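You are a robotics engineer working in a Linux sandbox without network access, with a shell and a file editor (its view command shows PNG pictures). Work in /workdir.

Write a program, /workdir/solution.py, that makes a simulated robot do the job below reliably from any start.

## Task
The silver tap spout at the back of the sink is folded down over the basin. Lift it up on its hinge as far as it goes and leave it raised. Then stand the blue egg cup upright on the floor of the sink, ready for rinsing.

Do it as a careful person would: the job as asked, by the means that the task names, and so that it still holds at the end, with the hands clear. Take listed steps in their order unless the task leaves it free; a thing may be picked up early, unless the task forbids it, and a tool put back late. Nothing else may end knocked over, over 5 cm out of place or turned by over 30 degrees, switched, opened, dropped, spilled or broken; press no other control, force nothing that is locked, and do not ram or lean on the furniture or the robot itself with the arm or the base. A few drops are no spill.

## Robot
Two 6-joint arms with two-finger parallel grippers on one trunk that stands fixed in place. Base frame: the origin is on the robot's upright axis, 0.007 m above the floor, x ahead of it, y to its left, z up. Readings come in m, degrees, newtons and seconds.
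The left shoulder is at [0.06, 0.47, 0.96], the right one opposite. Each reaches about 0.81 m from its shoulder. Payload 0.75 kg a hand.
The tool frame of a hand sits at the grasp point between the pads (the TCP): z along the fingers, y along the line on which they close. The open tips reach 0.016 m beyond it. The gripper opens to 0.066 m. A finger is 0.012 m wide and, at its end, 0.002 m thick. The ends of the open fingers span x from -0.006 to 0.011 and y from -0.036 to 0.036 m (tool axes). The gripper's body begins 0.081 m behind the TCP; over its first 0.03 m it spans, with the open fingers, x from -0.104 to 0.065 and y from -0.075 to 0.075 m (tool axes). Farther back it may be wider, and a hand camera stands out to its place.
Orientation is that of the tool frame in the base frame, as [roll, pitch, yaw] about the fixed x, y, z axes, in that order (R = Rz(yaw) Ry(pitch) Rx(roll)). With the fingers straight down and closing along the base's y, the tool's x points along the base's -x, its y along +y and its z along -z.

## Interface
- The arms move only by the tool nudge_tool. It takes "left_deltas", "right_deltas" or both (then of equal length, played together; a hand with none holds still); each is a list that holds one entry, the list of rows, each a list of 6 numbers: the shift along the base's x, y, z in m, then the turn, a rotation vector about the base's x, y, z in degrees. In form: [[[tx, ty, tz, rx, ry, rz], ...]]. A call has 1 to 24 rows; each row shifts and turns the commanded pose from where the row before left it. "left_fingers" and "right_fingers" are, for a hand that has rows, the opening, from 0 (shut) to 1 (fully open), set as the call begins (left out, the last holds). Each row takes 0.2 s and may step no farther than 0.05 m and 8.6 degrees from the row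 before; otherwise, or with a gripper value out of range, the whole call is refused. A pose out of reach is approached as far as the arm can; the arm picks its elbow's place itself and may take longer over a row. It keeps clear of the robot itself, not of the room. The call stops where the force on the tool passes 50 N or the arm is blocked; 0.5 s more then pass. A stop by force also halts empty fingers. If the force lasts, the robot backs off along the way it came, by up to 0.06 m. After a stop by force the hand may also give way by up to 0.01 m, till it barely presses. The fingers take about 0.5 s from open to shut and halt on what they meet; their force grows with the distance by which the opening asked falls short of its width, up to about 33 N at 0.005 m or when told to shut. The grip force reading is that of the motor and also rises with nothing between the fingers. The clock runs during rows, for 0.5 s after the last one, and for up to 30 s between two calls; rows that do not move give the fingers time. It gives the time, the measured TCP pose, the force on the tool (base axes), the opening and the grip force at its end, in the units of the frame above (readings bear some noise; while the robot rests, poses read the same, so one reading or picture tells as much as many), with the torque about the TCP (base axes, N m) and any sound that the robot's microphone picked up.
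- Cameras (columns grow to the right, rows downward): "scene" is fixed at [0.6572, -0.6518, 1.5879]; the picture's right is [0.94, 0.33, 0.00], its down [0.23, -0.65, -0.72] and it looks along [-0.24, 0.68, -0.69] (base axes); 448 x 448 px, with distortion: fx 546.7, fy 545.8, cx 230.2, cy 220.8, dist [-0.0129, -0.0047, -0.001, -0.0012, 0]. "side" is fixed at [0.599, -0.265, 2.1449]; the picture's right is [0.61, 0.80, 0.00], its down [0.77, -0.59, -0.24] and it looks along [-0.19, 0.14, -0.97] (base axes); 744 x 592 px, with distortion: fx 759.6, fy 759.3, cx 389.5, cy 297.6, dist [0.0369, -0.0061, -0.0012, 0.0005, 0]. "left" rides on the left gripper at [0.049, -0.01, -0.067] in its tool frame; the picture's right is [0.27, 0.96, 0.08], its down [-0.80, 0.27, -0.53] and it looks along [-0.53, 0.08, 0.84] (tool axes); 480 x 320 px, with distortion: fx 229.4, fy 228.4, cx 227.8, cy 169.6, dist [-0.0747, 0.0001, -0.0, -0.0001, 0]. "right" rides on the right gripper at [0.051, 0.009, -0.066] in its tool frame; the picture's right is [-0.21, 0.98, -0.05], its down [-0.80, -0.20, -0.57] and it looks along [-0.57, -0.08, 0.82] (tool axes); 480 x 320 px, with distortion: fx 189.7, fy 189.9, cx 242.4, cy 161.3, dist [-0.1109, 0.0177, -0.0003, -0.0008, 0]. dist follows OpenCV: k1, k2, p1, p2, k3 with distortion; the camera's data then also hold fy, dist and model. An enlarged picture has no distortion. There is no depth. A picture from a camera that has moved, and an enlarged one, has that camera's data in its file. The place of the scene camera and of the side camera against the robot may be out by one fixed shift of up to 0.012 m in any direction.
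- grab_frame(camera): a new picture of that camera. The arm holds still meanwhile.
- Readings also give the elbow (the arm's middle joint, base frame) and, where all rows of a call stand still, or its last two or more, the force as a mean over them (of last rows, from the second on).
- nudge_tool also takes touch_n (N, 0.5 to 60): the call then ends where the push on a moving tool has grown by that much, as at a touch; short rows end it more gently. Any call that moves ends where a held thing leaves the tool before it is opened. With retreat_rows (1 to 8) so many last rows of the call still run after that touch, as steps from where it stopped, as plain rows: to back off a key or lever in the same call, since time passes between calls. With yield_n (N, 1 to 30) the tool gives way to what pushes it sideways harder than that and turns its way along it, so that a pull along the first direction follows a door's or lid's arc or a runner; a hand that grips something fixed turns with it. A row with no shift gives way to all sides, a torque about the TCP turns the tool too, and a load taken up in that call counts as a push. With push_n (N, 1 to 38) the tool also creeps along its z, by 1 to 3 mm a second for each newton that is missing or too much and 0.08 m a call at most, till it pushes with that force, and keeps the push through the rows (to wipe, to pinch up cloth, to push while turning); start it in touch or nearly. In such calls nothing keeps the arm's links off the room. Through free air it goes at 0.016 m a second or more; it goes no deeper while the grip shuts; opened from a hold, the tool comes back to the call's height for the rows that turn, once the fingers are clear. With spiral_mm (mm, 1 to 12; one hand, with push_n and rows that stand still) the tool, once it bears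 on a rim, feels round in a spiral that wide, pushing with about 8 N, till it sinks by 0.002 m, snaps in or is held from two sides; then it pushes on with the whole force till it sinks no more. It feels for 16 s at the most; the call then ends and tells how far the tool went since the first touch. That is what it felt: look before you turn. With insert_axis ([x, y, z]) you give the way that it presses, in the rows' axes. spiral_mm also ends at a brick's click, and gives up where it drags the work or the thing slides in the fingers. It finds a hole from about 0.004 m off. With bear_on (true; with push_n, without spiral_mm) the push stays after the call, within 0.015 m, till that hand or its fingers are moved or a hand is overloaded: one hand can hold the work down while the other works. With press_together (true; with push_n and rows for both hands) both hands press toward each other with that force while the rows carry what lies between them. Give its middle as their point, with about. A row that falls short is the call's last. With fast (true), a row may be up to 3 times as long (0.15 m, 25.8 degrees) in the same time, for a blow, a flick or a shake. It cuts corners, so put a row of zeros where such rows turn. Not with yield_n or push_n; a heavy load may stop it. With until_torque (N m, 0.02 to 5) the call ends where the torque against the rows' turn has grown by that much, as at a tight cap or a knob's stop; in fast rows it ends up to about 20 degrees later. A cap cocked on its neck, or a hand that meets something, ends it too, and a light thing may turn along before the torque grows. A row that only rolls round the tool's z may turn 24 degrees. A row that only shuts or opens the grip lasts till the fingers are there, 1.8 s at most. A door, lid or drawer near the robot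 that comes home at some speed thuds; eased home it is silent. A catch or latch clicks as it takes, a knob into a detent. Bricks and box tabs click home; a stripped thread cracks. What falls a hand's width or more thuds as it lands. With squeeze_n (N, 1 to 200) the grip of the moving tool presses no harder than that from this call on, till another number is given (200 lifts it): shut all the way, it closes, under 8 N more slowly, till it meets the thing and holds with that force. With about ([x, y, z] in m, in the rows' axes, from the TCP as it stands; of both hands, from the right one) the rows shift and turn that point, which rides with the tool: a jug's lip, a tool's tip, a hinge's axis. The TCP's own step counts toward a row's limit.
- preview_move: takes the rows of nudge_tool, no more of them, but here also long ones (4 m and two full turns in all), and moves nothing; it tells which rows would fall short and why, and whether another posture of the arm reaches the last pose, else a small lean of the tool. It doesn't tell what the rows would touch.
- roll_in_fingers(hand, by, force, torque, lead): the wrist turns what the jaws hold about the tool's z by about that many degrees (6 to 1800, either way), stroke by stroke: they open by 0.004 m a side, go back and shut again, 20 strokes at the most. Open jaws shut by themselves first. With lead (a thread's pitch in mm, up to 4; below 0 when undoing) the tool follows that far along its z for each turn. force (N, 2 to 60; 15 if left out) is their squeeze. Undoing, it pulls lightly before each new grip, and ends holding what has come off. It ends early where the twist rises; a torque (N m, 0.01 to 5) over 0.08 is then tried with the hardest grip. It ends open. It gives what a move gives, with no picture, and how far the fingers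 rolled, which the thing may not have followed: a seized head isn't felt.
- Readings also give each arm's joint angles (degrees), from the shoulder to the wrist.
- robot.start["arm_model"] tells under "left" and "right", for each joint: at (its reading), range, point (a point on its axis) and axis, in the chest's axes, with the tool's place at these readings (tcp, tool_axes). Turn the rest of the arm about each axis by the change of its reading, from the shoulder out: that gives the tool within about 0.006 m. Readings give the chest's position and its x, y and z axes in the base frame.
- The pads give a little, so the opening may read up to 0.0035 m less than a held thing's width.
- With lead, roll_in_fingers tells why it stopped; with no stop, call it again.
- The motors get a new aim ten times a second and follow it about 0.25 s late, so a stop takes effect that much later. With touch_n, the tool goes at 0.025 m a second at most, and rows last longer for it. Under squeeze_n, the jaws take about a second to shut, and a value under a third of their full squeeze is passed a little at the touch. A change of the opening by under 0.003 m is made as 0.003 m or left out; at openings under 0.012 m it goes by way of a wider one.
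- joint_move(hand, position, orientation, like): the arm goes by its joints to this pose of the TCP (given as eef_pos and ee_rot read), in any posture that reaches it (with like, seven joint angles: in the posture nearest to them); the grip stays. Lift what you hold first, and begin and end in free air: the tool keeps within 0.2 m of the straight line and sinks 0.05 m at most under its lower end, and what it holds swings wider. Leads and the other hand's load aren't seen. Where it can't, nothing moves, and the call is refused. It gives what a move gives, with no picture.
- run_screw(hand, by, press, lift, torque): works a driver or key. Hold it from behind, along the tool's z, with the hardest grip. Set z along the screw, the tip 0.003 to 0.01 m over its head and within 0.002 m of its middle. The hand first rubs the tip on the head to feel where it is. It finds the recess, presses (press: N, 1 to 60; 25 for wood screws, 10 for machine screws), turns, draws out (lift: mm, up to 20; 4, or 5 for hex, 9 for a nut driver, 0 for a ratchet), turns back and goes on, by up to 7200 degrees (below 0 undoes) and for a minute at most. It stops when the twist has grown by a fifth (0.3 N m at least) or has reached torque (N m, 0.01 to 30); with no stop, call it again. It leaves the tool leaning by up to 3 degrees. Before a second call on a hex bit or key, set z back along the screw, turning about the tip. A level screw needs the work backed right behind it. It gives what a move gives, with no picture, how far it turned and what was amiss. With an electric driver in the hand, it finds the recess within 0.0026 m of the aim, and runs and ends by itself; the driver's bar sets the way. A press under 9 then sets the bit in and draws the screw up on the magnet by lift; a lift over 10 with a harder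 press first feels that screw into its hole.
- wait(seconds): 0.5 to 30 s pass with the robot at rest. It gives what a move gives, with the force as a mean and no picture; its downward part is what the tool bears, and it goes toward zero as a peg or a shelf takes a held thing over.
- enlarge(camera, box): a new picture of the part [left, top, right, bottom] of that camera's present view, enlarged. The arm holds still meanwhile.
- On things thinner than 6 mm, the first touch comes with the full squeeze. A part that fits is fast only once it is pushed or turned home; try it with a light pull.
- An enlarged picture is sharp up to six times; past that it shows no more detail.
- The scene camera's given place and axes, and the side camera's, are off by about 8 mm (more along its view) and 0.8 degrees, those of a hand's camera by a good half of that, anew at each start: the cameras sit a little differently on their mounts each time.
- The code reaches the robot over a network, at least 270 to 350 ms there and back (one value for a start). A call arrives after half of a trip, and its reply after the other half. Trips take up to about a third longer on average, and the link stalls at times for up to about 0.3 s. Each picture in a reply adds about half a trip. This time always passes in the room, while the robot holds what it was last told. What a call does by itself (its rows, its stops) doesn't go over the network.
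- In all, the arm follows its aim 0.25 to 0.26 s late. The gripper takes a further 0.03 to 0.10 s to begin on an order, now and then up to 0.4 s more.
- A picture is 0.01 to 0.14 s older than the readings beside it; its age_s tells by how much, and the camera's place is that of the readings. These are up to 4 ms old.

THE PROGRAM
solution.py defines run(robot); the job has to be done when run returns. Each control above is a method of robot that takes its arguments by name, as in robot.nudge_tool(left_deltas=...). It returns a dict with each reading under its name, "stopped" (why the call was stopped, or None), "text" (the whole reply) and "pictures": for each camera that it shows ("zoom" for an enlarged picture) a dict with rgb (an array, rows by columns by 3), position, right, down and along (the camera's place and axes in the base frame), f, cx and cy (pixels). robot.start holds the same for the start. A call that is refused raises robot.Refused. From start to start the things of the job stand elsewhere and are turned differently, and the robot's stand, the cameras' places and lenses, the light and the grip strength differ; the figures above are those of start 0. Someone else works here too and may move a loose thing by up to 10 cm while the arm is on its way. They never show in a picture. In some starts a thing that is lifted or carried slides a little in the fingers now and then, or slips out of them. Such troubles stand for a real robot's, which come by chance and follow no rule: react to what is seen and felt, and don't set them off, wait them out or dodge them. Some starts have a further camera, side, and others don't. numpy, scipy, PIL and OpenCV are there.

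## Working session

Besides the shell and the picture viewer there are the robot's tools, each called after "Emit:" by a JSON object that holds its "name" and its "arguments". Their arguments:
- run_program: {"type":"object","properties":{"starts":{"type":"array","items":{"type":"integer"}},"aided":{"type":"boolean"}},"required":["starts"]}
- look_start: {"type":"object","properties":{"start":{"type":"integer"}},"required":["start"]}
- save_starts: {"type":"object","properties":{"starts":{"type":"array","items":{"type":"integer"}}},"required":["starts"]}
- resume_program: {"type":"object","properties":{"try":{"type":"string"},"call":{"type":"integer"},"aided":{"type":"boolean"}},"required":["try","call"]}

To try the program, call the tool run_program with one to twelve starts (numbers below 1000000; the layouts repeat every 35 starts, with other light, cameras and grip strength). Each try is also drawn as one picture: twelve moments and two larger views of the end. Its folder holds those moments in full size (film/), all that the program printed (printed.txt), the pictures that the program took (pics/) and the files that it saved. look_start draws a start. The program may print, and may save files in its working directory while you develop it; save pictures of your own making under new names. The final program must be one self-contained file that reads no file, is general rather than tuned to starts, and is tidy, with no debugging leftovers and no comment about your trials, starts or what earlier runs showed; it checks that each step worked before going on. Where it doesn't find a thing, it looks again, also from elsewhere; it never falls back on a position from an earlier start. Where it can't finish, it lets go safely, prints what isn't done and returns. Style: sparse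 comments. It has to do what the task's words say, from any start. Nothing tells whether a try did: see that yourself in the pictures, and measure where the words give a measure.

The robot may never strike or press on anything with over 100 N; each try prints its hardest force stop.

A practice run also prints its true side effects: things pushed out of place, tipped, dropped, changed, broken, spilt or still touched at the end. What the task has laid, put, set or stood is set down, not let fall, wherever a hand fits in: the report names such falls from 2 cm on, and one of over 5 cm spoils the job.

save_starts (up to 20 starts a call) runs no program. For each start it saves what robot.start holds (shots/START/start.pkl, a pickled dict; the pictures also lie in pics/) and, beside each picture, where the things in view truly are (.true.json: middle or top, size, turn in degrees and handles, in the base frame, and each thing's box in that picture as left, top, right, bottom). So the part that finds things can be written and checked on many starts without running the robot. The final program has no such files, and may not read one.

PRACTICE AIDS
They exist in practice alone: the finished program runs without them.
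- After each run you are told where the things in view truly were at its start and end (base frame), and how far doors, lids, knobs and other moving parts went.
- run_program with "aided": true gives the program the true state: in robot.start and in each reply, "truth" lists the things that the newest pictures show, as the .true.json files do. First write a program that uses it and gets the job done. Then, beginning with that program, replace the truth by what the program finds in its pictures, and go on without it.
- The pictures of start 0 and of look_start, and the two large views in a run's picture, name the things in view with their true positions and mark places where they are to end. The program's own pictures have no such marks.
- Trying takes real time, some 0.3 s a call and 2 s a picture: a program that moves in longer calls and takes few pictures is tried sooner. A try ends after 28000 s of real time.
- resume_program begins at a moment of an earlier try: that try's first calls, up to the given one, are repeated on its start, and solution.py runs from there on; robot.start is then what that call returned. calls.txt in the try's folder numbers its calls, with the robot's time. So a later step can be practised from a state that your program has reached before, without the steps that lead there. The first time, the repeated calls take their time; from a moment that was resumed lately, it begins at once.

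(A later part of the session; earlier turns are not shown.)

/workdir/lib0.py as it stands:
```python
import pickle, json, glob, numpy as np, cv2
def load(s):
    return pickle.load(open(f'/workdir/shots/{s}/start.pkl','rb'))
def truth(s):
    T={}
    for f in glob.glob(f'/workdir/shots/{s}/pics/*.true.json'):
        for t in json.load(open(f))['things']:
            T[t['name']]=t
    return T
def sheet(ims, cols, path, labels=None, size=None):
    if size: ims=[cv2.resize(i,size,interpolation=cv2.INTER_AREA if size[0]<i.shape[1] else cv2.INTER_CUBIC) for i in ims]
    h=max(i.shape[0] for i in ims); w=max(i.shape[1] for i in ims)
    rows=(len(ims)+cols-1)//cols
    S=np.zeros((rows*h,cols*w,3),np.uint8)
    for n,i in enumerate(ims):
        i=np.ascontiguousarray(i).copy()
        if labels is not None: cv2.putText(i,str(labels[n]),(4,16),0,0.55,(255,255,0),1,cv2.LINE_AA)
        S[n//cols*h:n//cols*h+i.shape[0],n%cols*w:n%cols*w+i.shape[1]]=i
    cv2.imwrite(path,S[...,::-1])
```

View /workdir/v/scene_a.png

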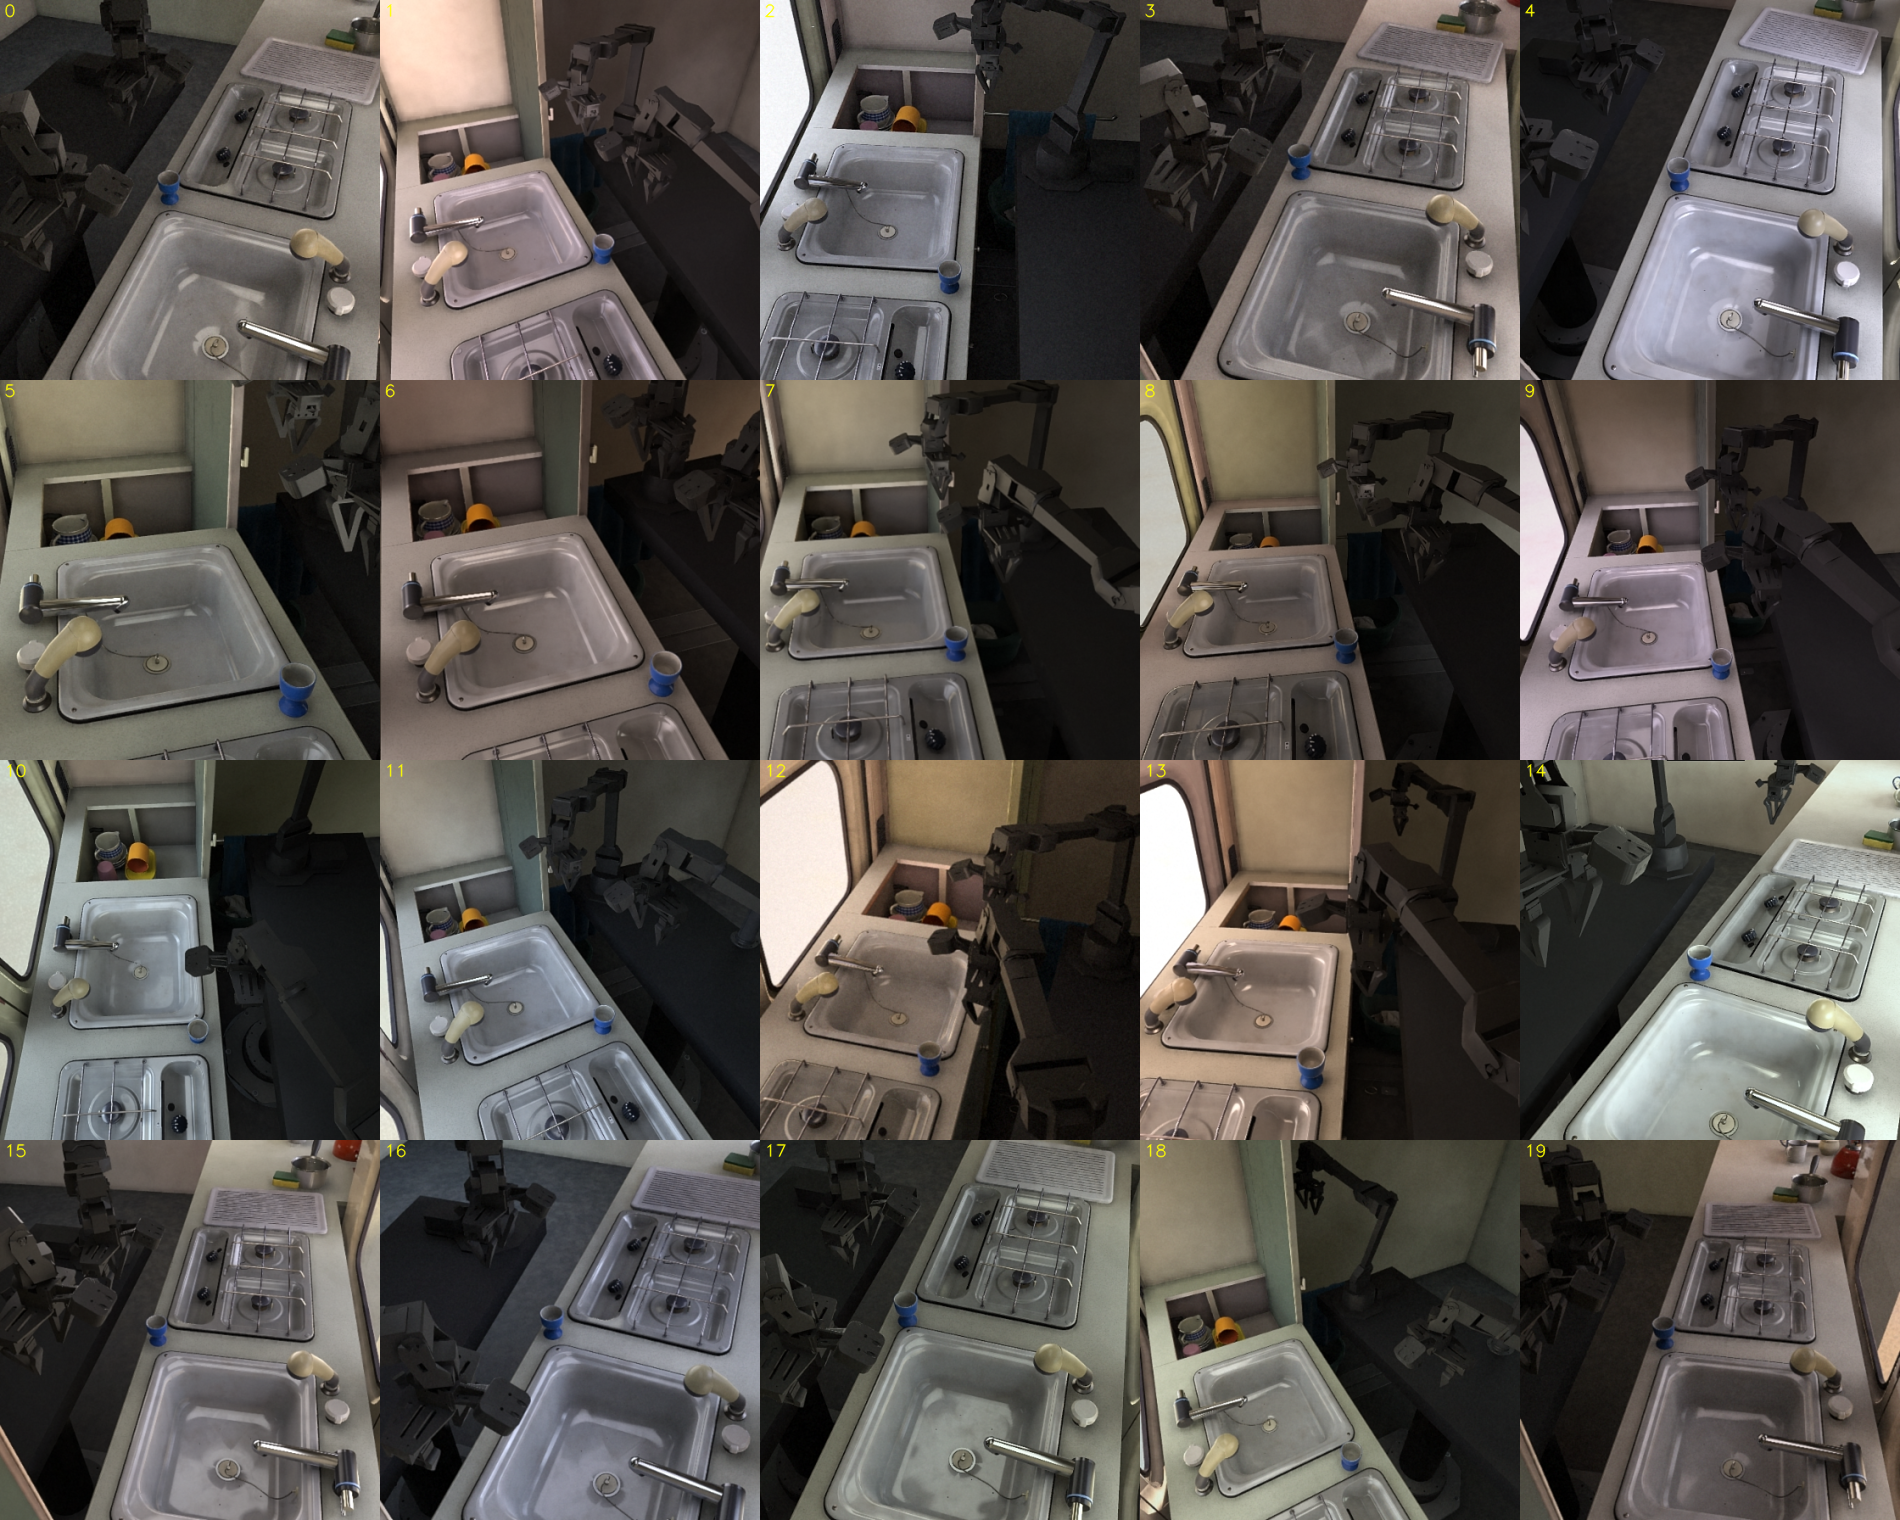

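View /workdir/v/side_a.png

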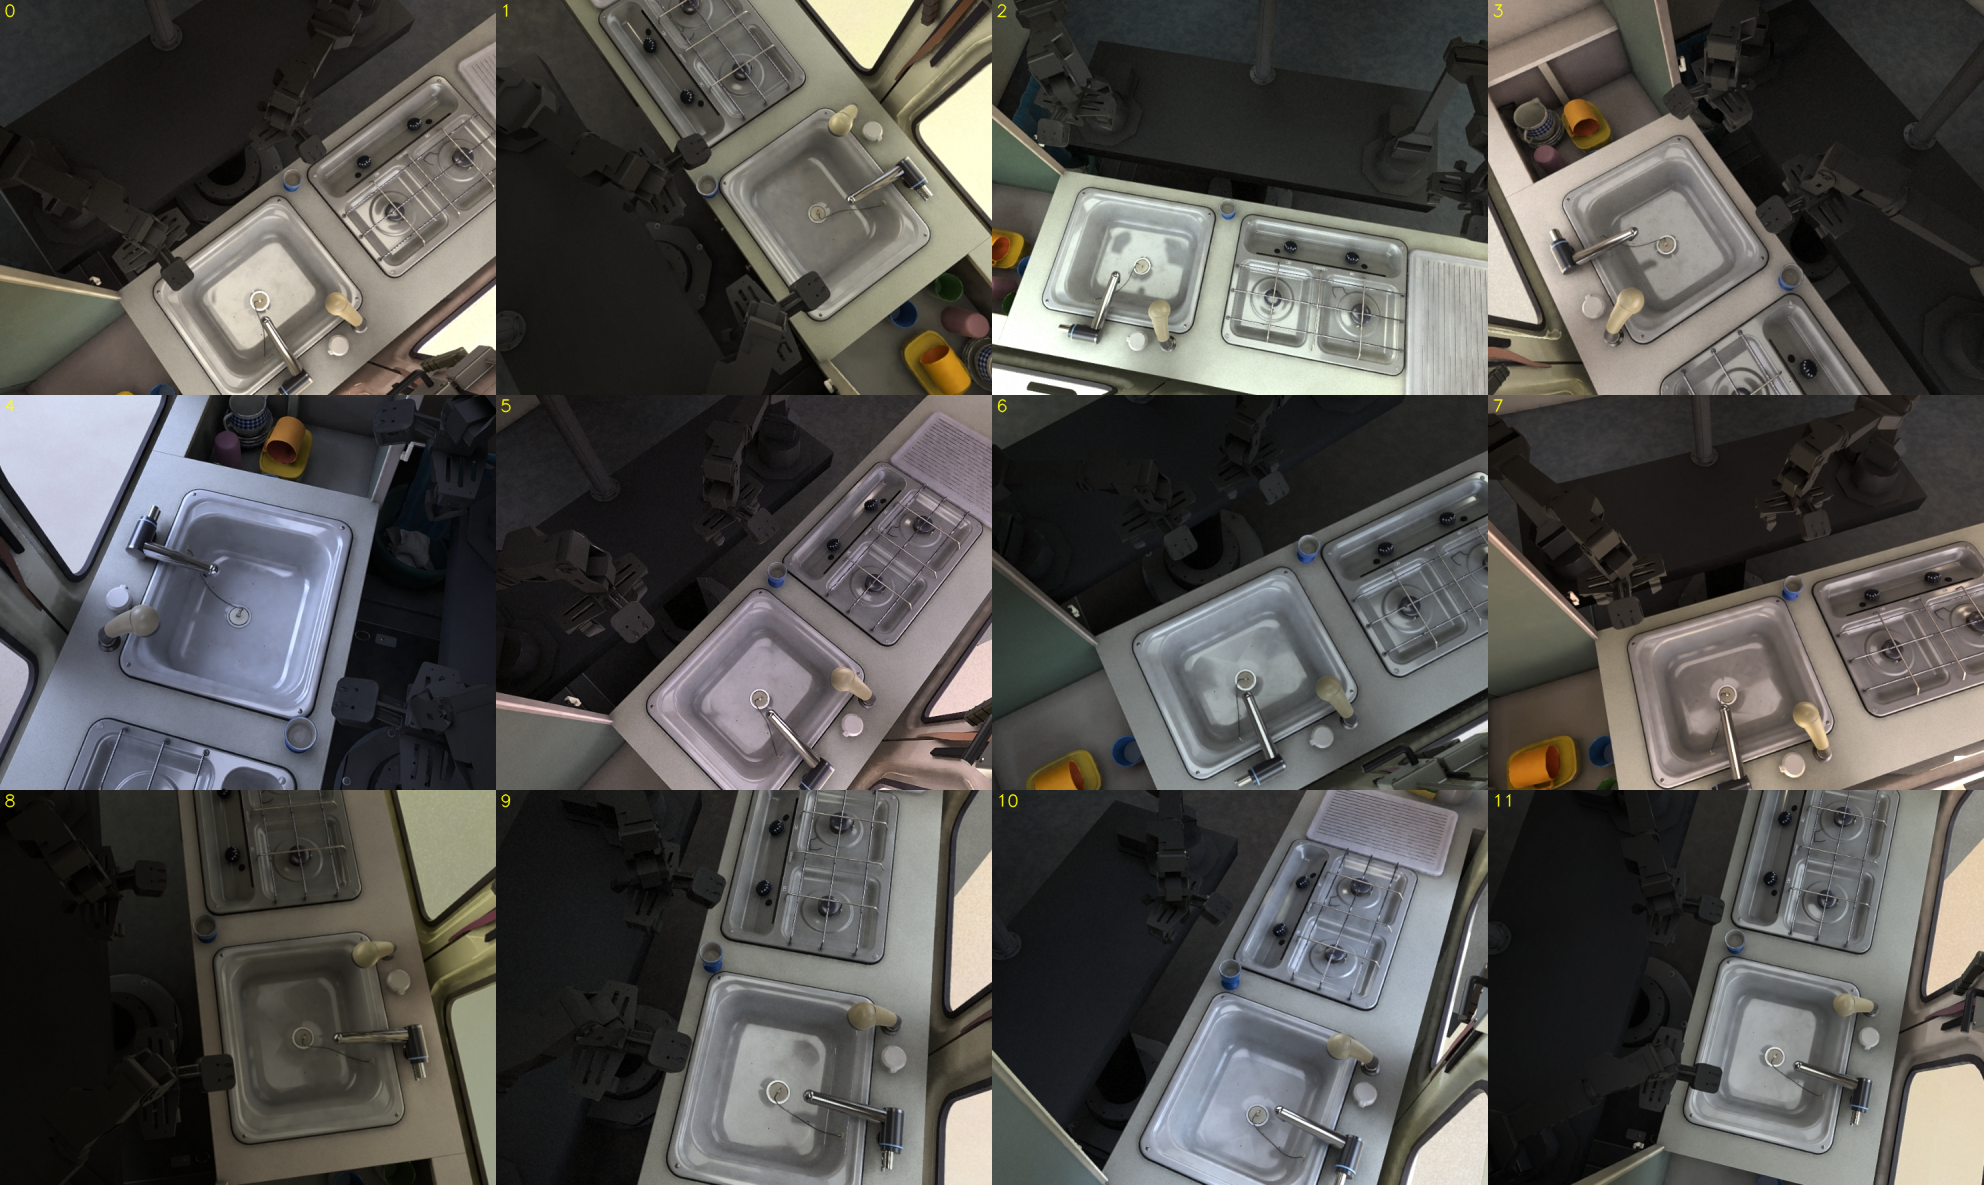

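View /workdir/v/right_a.png

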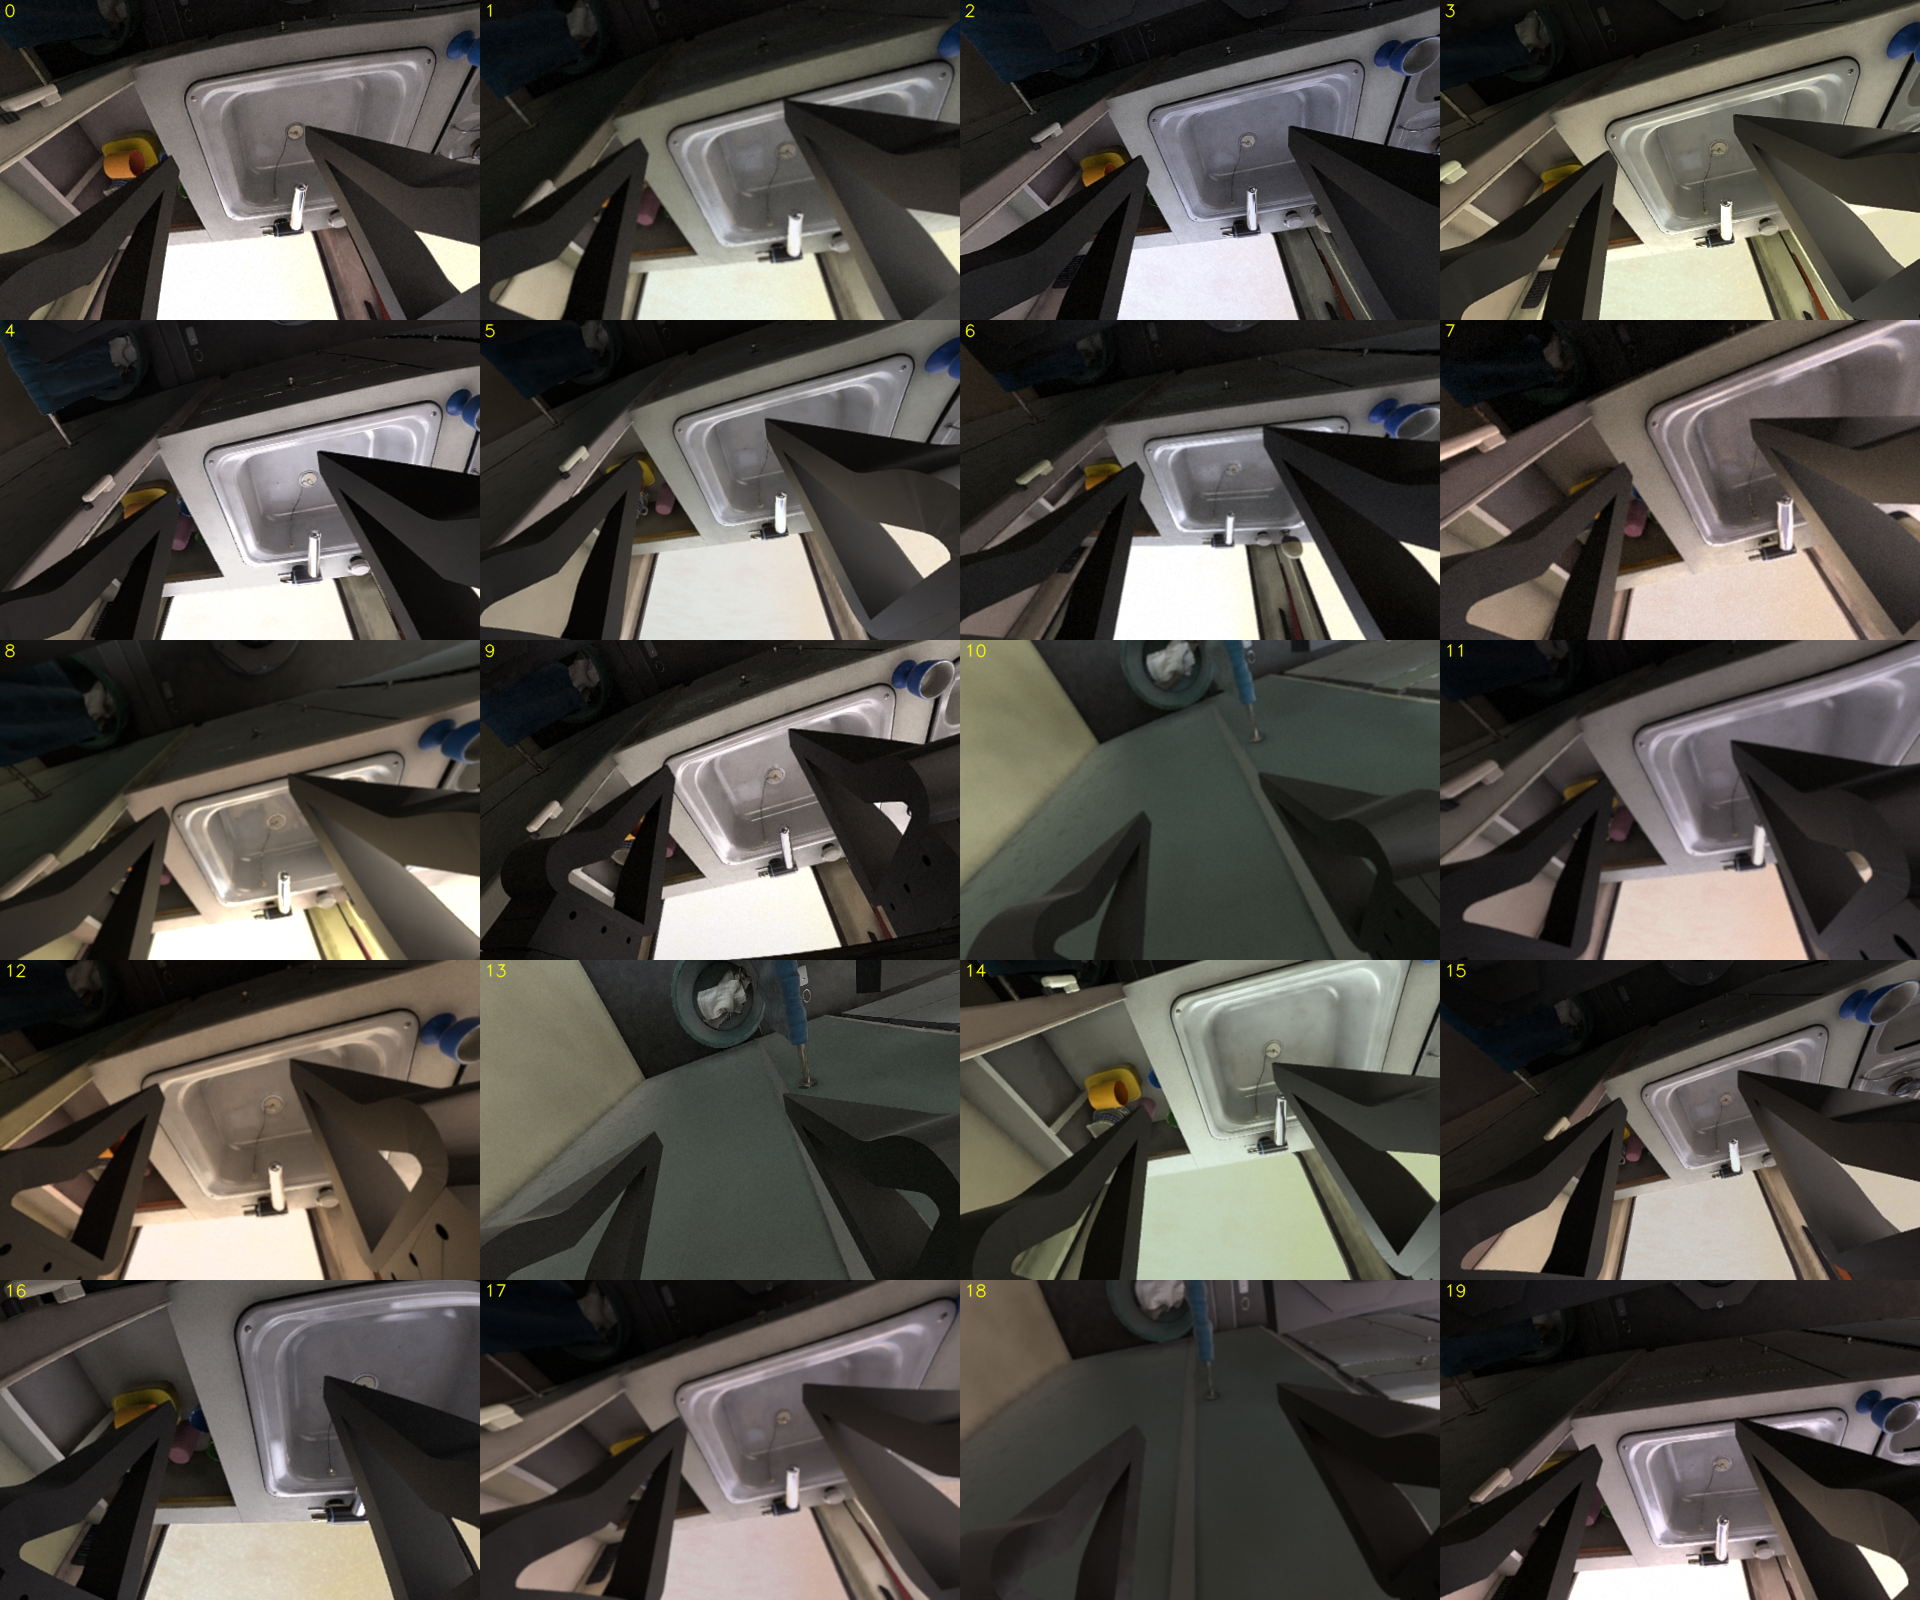

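```bash
cd /workdir; cat >> lib0.py <<'E'
def Rz(a):
    c,s=np.cos(a),np.sin(a); return np.array([[c,-s,0],[s,c,0],[0,0,1.]])
E
cat > geo.py <<'E'
from lib0 import *
np.set_printoptions(precision=4,suppress=True,linewidth=200)
# generalized procrustes on fixed things
def pts(T):
    P={}
    for n,t in T.items():
        if n in('egg cup','plug chain'): continue
        for k in ('centre','top','pivot'):
            if k in t: P[n+':'+k]=np.array(t[k])
    return P
A=[pts(truth(s)) for s in range(40)]
poses=[]
for s in range(40):
    T=truth(s); poses.append([*T['sink']['top'],np.radians(T['sink']['yaw']+90)])
poses=np.array(poses); y0=poses[:,3].copy()
for it in range(20):
    M={}
    for s in range(40):
        for n,p in A[s].items(): M.setdefault(n,[]).append(Rz(-poses[s,3])@(p-poses[s,:3]))
    Mm={n:np.mean(v,0) for n,v in M.items()}
    for s in range(40):
        X=np.array([Mm[n] for n in A[s]]);Y=np.array(list(A[s].values()))
        Xc=X-X.mean(0);Yc=Y-Y.mean(0)
        a=np.arctan2((Xc[:,0]*Yc[:,1]-Xc[:,1]*Yc[:,0]).sum(),(Xc[:,:2]*Yc[:,:2]).sum())
        poses[s]=[*(Y.mean(0)-Rz(a)@X.mean(0)),a]
print('yaw bias',np.degrees((poses[:,3]-y0).mean()))
for n in M: print(n,len(M[n]),Mm[n],np.std(M[n],0))
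np.save('poses.npy',poses)
for s in range(40):
    T=truth(s);d=load(s);f=lambda p:Rz(-poses[s,3])@(np.array(p)-poses[s,:3])
    print(s,poses[s,:3],round(np.degrees(poses[s,3]),1),'cup',f(T['egg cup']['centre']),round(T['egg cup']['foot_top_z'][0]-poses[s,2],4),'R',f(d['right_eef_pos']),'Rsh',f([.06,-.47,.96]))
print(truth(7)['tap knob'],truth(7)['cutlery drawer'])
E
python3 geo.py
```

```text
yaw bias 0.022563969023739257
tap spout:centre 40 [ 0.1232 -0.0314  0.14  ] [0.0003 0.0002 0.0002]
tap spout:pivot 40 [ 0.217  -0.0549  0.141 ] [0.0002 0.0003 0.0002]
sink:top 40 [0. 0. 0.] [0.0003 0.0003 0.0002]
right igniter button:centre 39 [-0.0861  0.3931  0.1127] [0.0002 0.0003 0.0003]
right hob knob:centre 39 [-0.1042  0.4285  0.113 ] [0.0003 0.0002 0.0002]
right hob knob:pivot 39 [-0.0977  0.4285  0.1024] [0.0003 0.0003 0.0003]
sink plug:centre 26 [ 0.011  -0.005   0.0085] [0.0002 0.0003 0.0003]
pan support:centre 15 [0.0467 0.5161 0.1381] [0.0002 0.0003 0.0002]
hand shower:centre 23 [0.163  0.1334 0.1675] [0.0003 0.0002 0.0003]
left hob knob:centre 13 [-0.1043  0.6036  0.1131] [0.0003 0.0003 0.0002]
left hob knob:pivot 13 [-0.0977  0.6035  0.1023] [0.0003 0.0002 0.0003]
left igniter button:centre 6 [-0.086   0.6389  0.1128] [0.0002 0.0004 0.0003]
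wire clip:centre 8 [-0.0033  0.5787  0.1095] [0.0003 0.0003 0.0003]
draining board:centre 5 [0.0388 0.8954 0.121 ] [0.0003 0.0003 0.0002]
cutlery drawer:centre 11 [-0.0537 -0.0116 -0.0811] [0.0002 0.0004 0.0003]
tap knob:centre 9 [ 0.2145 -0.1023  0.1425] [0.0002 0.0003 0.0003]
tap knob:pivot 9 [ 0.217  -0.0549  0.1411] [0.0001 0.0003 0.0002]
0 [ 0.5328 -0.2239  0.7467] 0.5 cup [-0.1717  0.2374  0.1473] 0.1163 R [-0.1864 -0.1138  0.3584] Rsh [-0.4749 -0.242   0.2133]
1 [ 0.5701 -0.1713  0.7582] 2.2 cup [-0.1959  0.194   0.1458] 0.1158 R [-0.2607 -0.0964  0.3272] Rsh [-0.5212 -0.279   0.2018]
2 [ 0.4968 -0.2493  0.7632] 0.2 cup [-0.1698  0.236   0.1458] 0.1158 R [-0.2261 -0.0697  0.4302] Rsh [-0.4377 -0.2189  0.1968]
3 [ 0.52   -0.1016  0.7557] 2.3 cup [-0.1749  0.2568  0.1493] 0.1163 R [-0.2194 -0.072   0.3245] Rsh [-0.4743 -0.3498  0.2043]
4 [ 0.5743 -0.1902  0.7478] -2.0 cup [-0.1635  0.2296  0.1482] 0.1162 R [-0.26   -0.0993  0.4021] Rsh [-0.5041 -0.2977  0.2122]
5 [ 0.5398 -0.0853  0.7522] 4.0 cup [-0.1506  0.2384  0.1478] 0.1158 R [-0.2495 -0.0908  0.3905] Rsh [-0.5055 -0.3503  0.2078]
6 [ 0.5692 -0.1747  0.7441] -6.5 cup [-0.1746  0.2496  0.1479] 0.1159 R [-0.2694 -0.0511  0.3739] Rsh [-0.4725 -0.351   0.2159]
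7 [ 0.5303 -0.1671  0.7579] -1.3 cup [-0.1693  0.2244  0.1451] 0.1161 R [-0.1767 -0.1415  0.3246] Rsh [-0.4635 -0.3133  0.2021]
8 [ 0.6042 -0.1735  0.7468] -0.5 cup [-0.1823  0.2389  0.1452] 0.1162 R [-0.2656 -0.076   0.3267] Rsh [-0.5416 -0.3014  0.2132]
9 [ 0.5433 -0.0941  0.7512] 3.6 cup [-0.1771  0.2156  0.1458] 0.1158 R [-0.2379 -0.063   0.3579] Rsh [-0.5059 -0.3448  0.2088]
10 [ 0.5358 -0.1056  0.7479] 1.5 cup [-0.157   0.2317  0.1461] 0.1161 R [-0.3559 -0.6894  0.3597] Rsh [-0.485  -0.3521  0.2121]
11 [ 0.5549 -0.1045  0.7532] 1.0 cup [-0.1499  0.2312  0.1448] 0.1158 R [-0.2046 -0.1168  0.3246] Rsh [-0.5012 -0.3568  0.2068]
12 [ 0.5292 -0.1128  0.7619] 5.3 cup [-0.1357  0.2293  0.1461] 0.1161 R [-0.2227 -0.0358  0.328 ] Rsh [-0.5002 -0.3124  0.1981]
13 [ 0.5277 -0.1138  0.7632] 1.0 cup [-0.1545  0.2495  0.1478] 0.1158 R [-0.3453 -0.6853  0.3269] Rsh [-0.4736 -0.3482  0.1968]
14 [ 0.4785 -0.3067  0.7449] -5.5 cup [-0.1479  0.2376  0.1461] 0.1161 R [-0.1502 -0.1353  0.4455] Rsh [-0.4009 -0.2026  0.2151]
15 [ 0.543  -0.1213  0.754 ] 3.2 cup [-0.1851  0.2351  0.146 ] 0.116 R [-0.2611 -0.072   0.3916] Rsh [-0.502  -0.3209  0.206 ]
16 [ 0.5446 -0.1367  0.7622] -2.6 cup [-0.1855  0.2314  0.1458] 0.1158 R [-0.162  -0.1792  0.3274] Rsh [-0.4688 -0.3553  0.1978]
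17 [ 0.5263 -0.1453  0.7638] 1.8 cup [-0.1686  0.2167  0.1492] 0.1162 R [-0.1903 -0.0944  0.3248] Rsh [-0.4763 -0.3099  0.1962]
18 [ 0.5859 -0.1977  0.7611] -6.9 cup [-0.1238  0.2485  0.1469] 0.1159 R [-0.3902 -0.5799  0.3888] Rsh [-0.4892 -0.3339  0.1989]
19 [ 0.5708 -0.1548  0.76  ] -2.8 cup [-0.1792  0.2325  0.148 ] 0.116 R [-0.2875 -0.076   0.3654] Rsh [-0.4951 -0.3394  0.2   ]
20 [ 0.5056 -0.0963  0.7612] 4.3 cup [-0.173   0.2391  0.1478] 0.1158 R [-0.174  -0.1305  0.3311] Rsh [-0.4727 -0.3388  0.1988]
21 [ 0.5919 -0.1583  0.7542] 4.3 cup [-0.1003  0.2394  0.1448] 0.1158 R [-0.283   0.0066  0.3681] Rsh [-0.5536 -0.2712  0.2058]
22 [ 0.5481 -0.0875  0.7482] 2.3 cup [-0.162   0.2542  0.1458] 0.1158 R [-0.2349 -0.0616  0.3264] Rsh [-0.5031 -0.3626  0.2118]
23 [ 0.5564 -0.1517  0.758 ] -4.2 cup [-0.146   0.2236  0.148 ] 0.116 R [-0.2604 -0.0683  0.3671] Rsh [-0.4719 -0.3536  0.202 ]
24 [ 0.4916 -0.0719  0.7462] 4.2 cup [-0.1607  0.2233  0.1458] 0.1158 R [-0.1872 -0.0838  0.3263] Rsh [-0.4596 -0.3654  0.2138]
25 [ 0.5368 -0.1832  0.7581] 5.7 cup [-0.1171  0.2532  0.1479] 0.1159 R [-0.2367 -0.0757  0.362 ] Rsh [-0.503  -0.2377  0.2019]
26 [ 0.4745 -0.4027  0.7558] -6.5 cup [-0.1915  0.1992  0.1452] 0.1162 R [-0.1206 -0.087   0.4065] Rsh [-0.4041 -0.1141  0.2042]
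27 [ 0.5704 -0.175   0.7598] 4.4 cup [-0.1713  0.2139  0.1472] 0.1162 R [-0.1851 -0.1483  0.3296] Rsh [-0.5317 -0.2546  0.2002]
28 [ 0.5515 -0.1898  0.7578] -4.7 cup [-0.0941  0.2458  0.1462] 0.1162 R [-0.2563 -0.0293  0.3723] Rsh [-0.4666 -0.3199  0.2022]
29 [ 0.4907 -0.136   0.7598] 5.3 cup [-0.1651  0.2432  0.1492] 0.1162 R [-0.1908 -0.0297  0.333 ] Rsh [-0.4596 -0.293   0.2002]
30 [ 0.5256 -0.1979  0.7569] 5.7 cup [-0.1699  0.2178  0.1471] 0.1161 R [-0.127  -0.1887  0.3293] Rsh [-0.4903 -0.2247  0.2031]
31 [ 0.5219 -0.0923  0.7538] 6.7 cup [-0.1209  0.2471  0.1482] 0.1162 R [-0.3524 -0.5372  0.3689] Rsh [-0.5028 -0.3213  0.2062]
32 [ 0.5464 -0.1977  0.7605] 5.8 cup [-0.1039  0.2365  0.1485] 0.1155 R [-0.1569 -0.1177  0.3321] Rsh [-0.5115 -0.2215  0.1995]
33 [ 0.5346 -0.1382  0.7511] 3.0 cup [-0.1863  0.2583  0.1459] 0.1159 R [-0.2317 -0.0294  0.3271] Rsh [-0.4914 -0.3064  0.2089]
34 [ 0.5128 -0.0747  0.7561] 6.0 cup [-0.1886  0.1953  0.1469] 0.1159 R [-0.2129 -0.0759  0.3638] Rsh [-0.4914 -0.3462  0.2039]
35 [ 0.5328 -0.2238  0.7467] 0.5 cup [-0.1717  0.2374  0.1473] 0.1163 R [-0.1991 -0.0721  0.3731] Rsh [-0.475  -0.2419  0.2133]
36 [ 0.5701 -0.1713  0.7582] 2.2 cup [-0.1959  0.194   0.1458] 0.1158 R [-0.2705 -0.0072  0.3265] Rsh [-0.5212 -0.279   0.2018]
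37 [ 0.4968 -0.2493  0.7632] 0.2 cup [-0.1698  0.236   0.1458] 0.1158 R [-0.1886 -0.0337  0.3949] Rsh [-0.4377 -0.2189  0.1968]
38 [ 0.5198 -0.1016  0.7557] 2.3 cup [-0.1747  0.2568  0.1493] 0.1163 R [-0.2583 -0.0129  0.3243] Rsh [-0.474  -0.3498  0.2043]
39 [ 0.5741 -0.1904  0.7478] -2.0 cup [-0.1634  0.2297  0.1482] 0.1162 R [-0.2189 -0.1045  0.3314] Rsh [-0.5038 -0.2977  0.2122]
{'name': 'tap knob', 'centre': [0.743, -0.274, 0.901], 'handles': [[0.741, -0.283, 0.902]], 'moves': 'turns', 'axis': [0.02, 1.0, 0.0], 'pivot': [0.746, -0.227, 0.899], 'now': -0.0, 'shut_open': [0.0, 90.0]} {'name': 'cutlery drawer', 'centre': [0.476, -0.178, 0.677], 'handles': [[0.303, -0.174, 0.701]], 'moves': 'slides', 'axis': [-1.0, 0.02, 0.0], 'now': 0.0, 'shut_open': [0.0, 0.31], 'box': [28, 48, 227, 110]}
```

Emit:
{"name": "look_start", "arguments": {"start": 10}}

```text
clock: 0.0
left_eef_pos: [0.2811, 0.0706, 1.075]
left_ee_rot: [179.5, -0.5, 179.9]
left_ft_force: [-0.1, -0.8, 0.3]
left_torque: [0.0, 0.01, -0.03]
left_grip_width: 0.0659
left_grasp_force: 0.0
left_joint angles: [61.0, 21.3, 0.0, 57.9, 0.2, 101.6, 60.8]
left_elbow: [0.14, 0.3259, 1.218]
right_eef_pos: [0.1977, -0.8039, 1.1076]
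right_ee_rot: [179.7, -0.3, 179.9]
right_ft_force: [-0.2, 0.1, 0.9]
right_torque: [-0.01, -0.03, 0.0]
right_grip_width: 0.0659
right_grasp_force: 0.1
right_joint angles: [-67.5, 1.3, 0.0, 79.3, -0.2, 99.7, -67.5]
right_elbow: [0.085, -0.5309, 1.259]
chest position: [-0.0, -0.0, 0.96]
chest axes: [[1.0, 0.0, 0.0], [0.0, 1.0, 0.0], [0.0, 0.0, 1.0]]
pictures: runs/003_start10/pics/000_scene.png, runs/003_start10/pics/000_right.png, runs/003_start10/pics/000_left.png, runs/003_start10/pics/000_side.png
```

```bash
cd /workdir; python3 -c "
from lib0 import *
def g(i): return (255*(i/255.)**0.6).astype(np.uint8)
ims=[]
for s in (10,13,18,31,26,2):
    d=load(s); ims+=[cv2.resize(g(d['pictures']['scene']['rgb']),(640,640),interpolation=cv2.INTER_CUBIC)]
sheet(ims,3,'v/a.png',(10,13,18,31,26,2))
"
```

```text
(no output)
```

View /workdir/v/a.png

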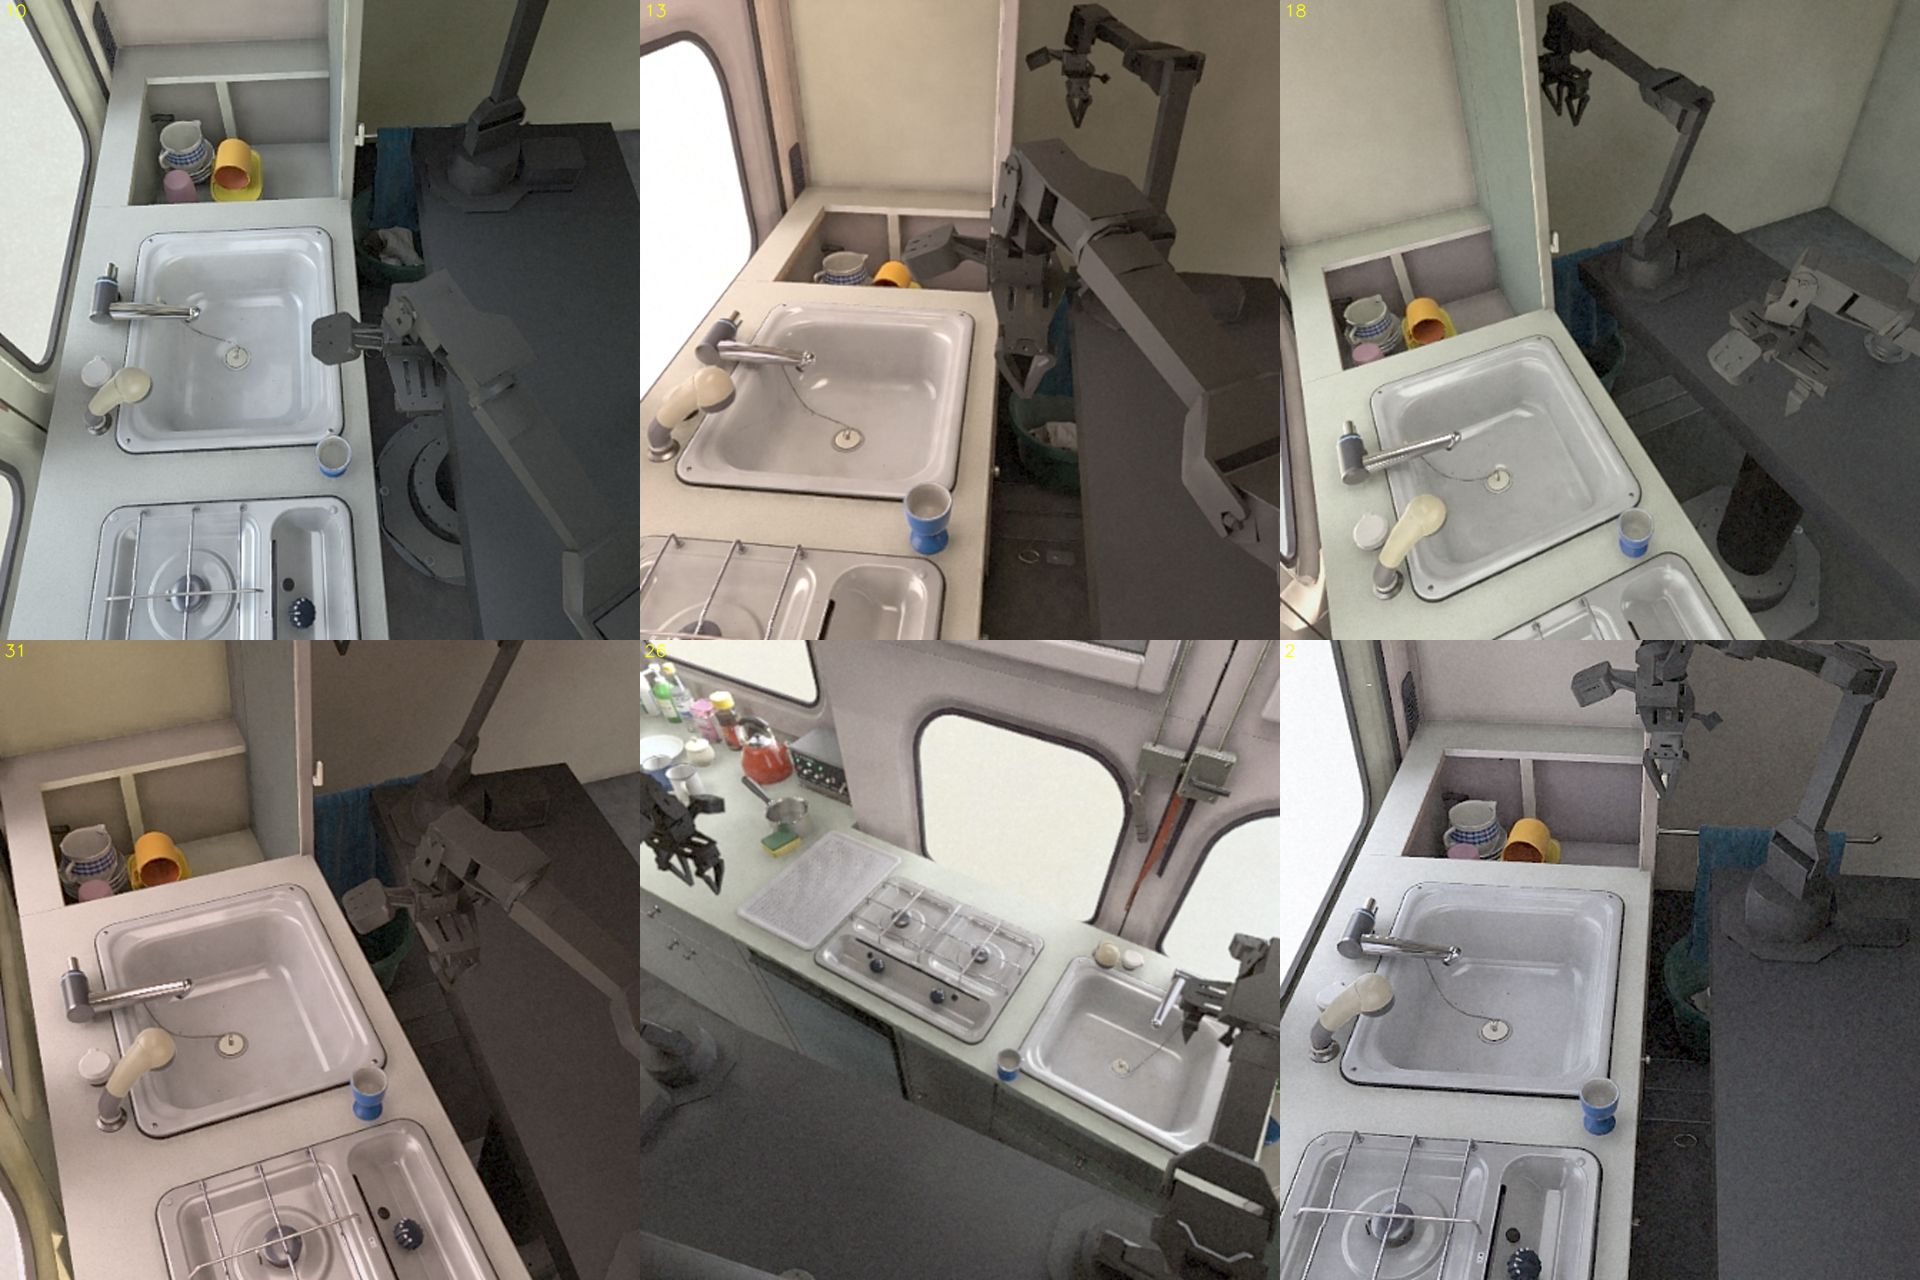

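```bash
cd /workdir; cat >> lib0.py <<'E'
def proj(pic,P):
    P=np.asarray(P,float)
    R=np.array([pic['right'],pic['down'],pic['along']])
    q=(P-np.array(pic['position']))@R.T
    x=q[...,0]/q[...,2];y=q[...,1]/q[...,2]
    k1,k2,p1,p2,k3=pic.get('dist',[0]*5)
    r2=x*x+y*y;k=1+k1*r2+k2*r2*r2+k3*r2**3
    xd=x*k+2*p1*x*y+p2*(r2+2*x*x);yd=y*k+p1*(r2+2*y*y)+2*p2*x*y
    return np.stack([pic['f']*xd+pic['cx'],pic.get('fy',pic['f'])*yd+pic['cy']],-1)
def topview(pic,pose,z,xr=(-0.3,0.32),yr=(-0.35,0.45),res=0.0005):
    xs=np.arange(xr[1],xr[0],-res);ys=np.arange(yr[1],yr[0],-res)
    X,Y=np.meshgrid(xs,ys,indexing='ij')
    P=np.stack([X,Y,np.full_like(X,z)],-1)@Rz(pose[3]).T+pose[:3]
    uv=proj(pic,P).astype(np.float32)
    return cv2.remap(pic['rgb'],uv[...,0],uv[...,1],cv2.INTER_CUBIC)
def grid(im,xr=(-0.3,0.32),yr=(-0.35,0.45),res=0.0005,step=0.05):
    im=im.copy()
    for x in np.arange(np.ceil(xr[0]/step)*step,xr[1],step):
        r=int(round((xr[1]-x)/res)); 
        if r<im.shape[0]: im[r,::4]=(255,0,0); cv2.putText(im,'%.2f'%x,(0,r),0,0.45,(255,255,0))
    for y in np.arange(np.ceil(yr[0]/step)*step,yr[1],step):
        c=int(round((yr[1]-y)/res)); 
        if c<im.shape[1]: im[::4,c]=(255,0,0); cv2.putText(im,'%.2f'%y,(c,12),0,0.45,(255,0,0))
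    return im
E
python3 -c "
from lib0 import *
poses=np.load('poses.npy')
s=4
d=load(s)
cv2.imwrite('v/a.png',grid(topview(d['pictures']['side'],poses[s],0.116))[...,::-1])
print(d['pictures']['side']['position']-poses[s,:3])
"
```

```text
[-0.11949067  0.39290767  1.0003024 ]
```

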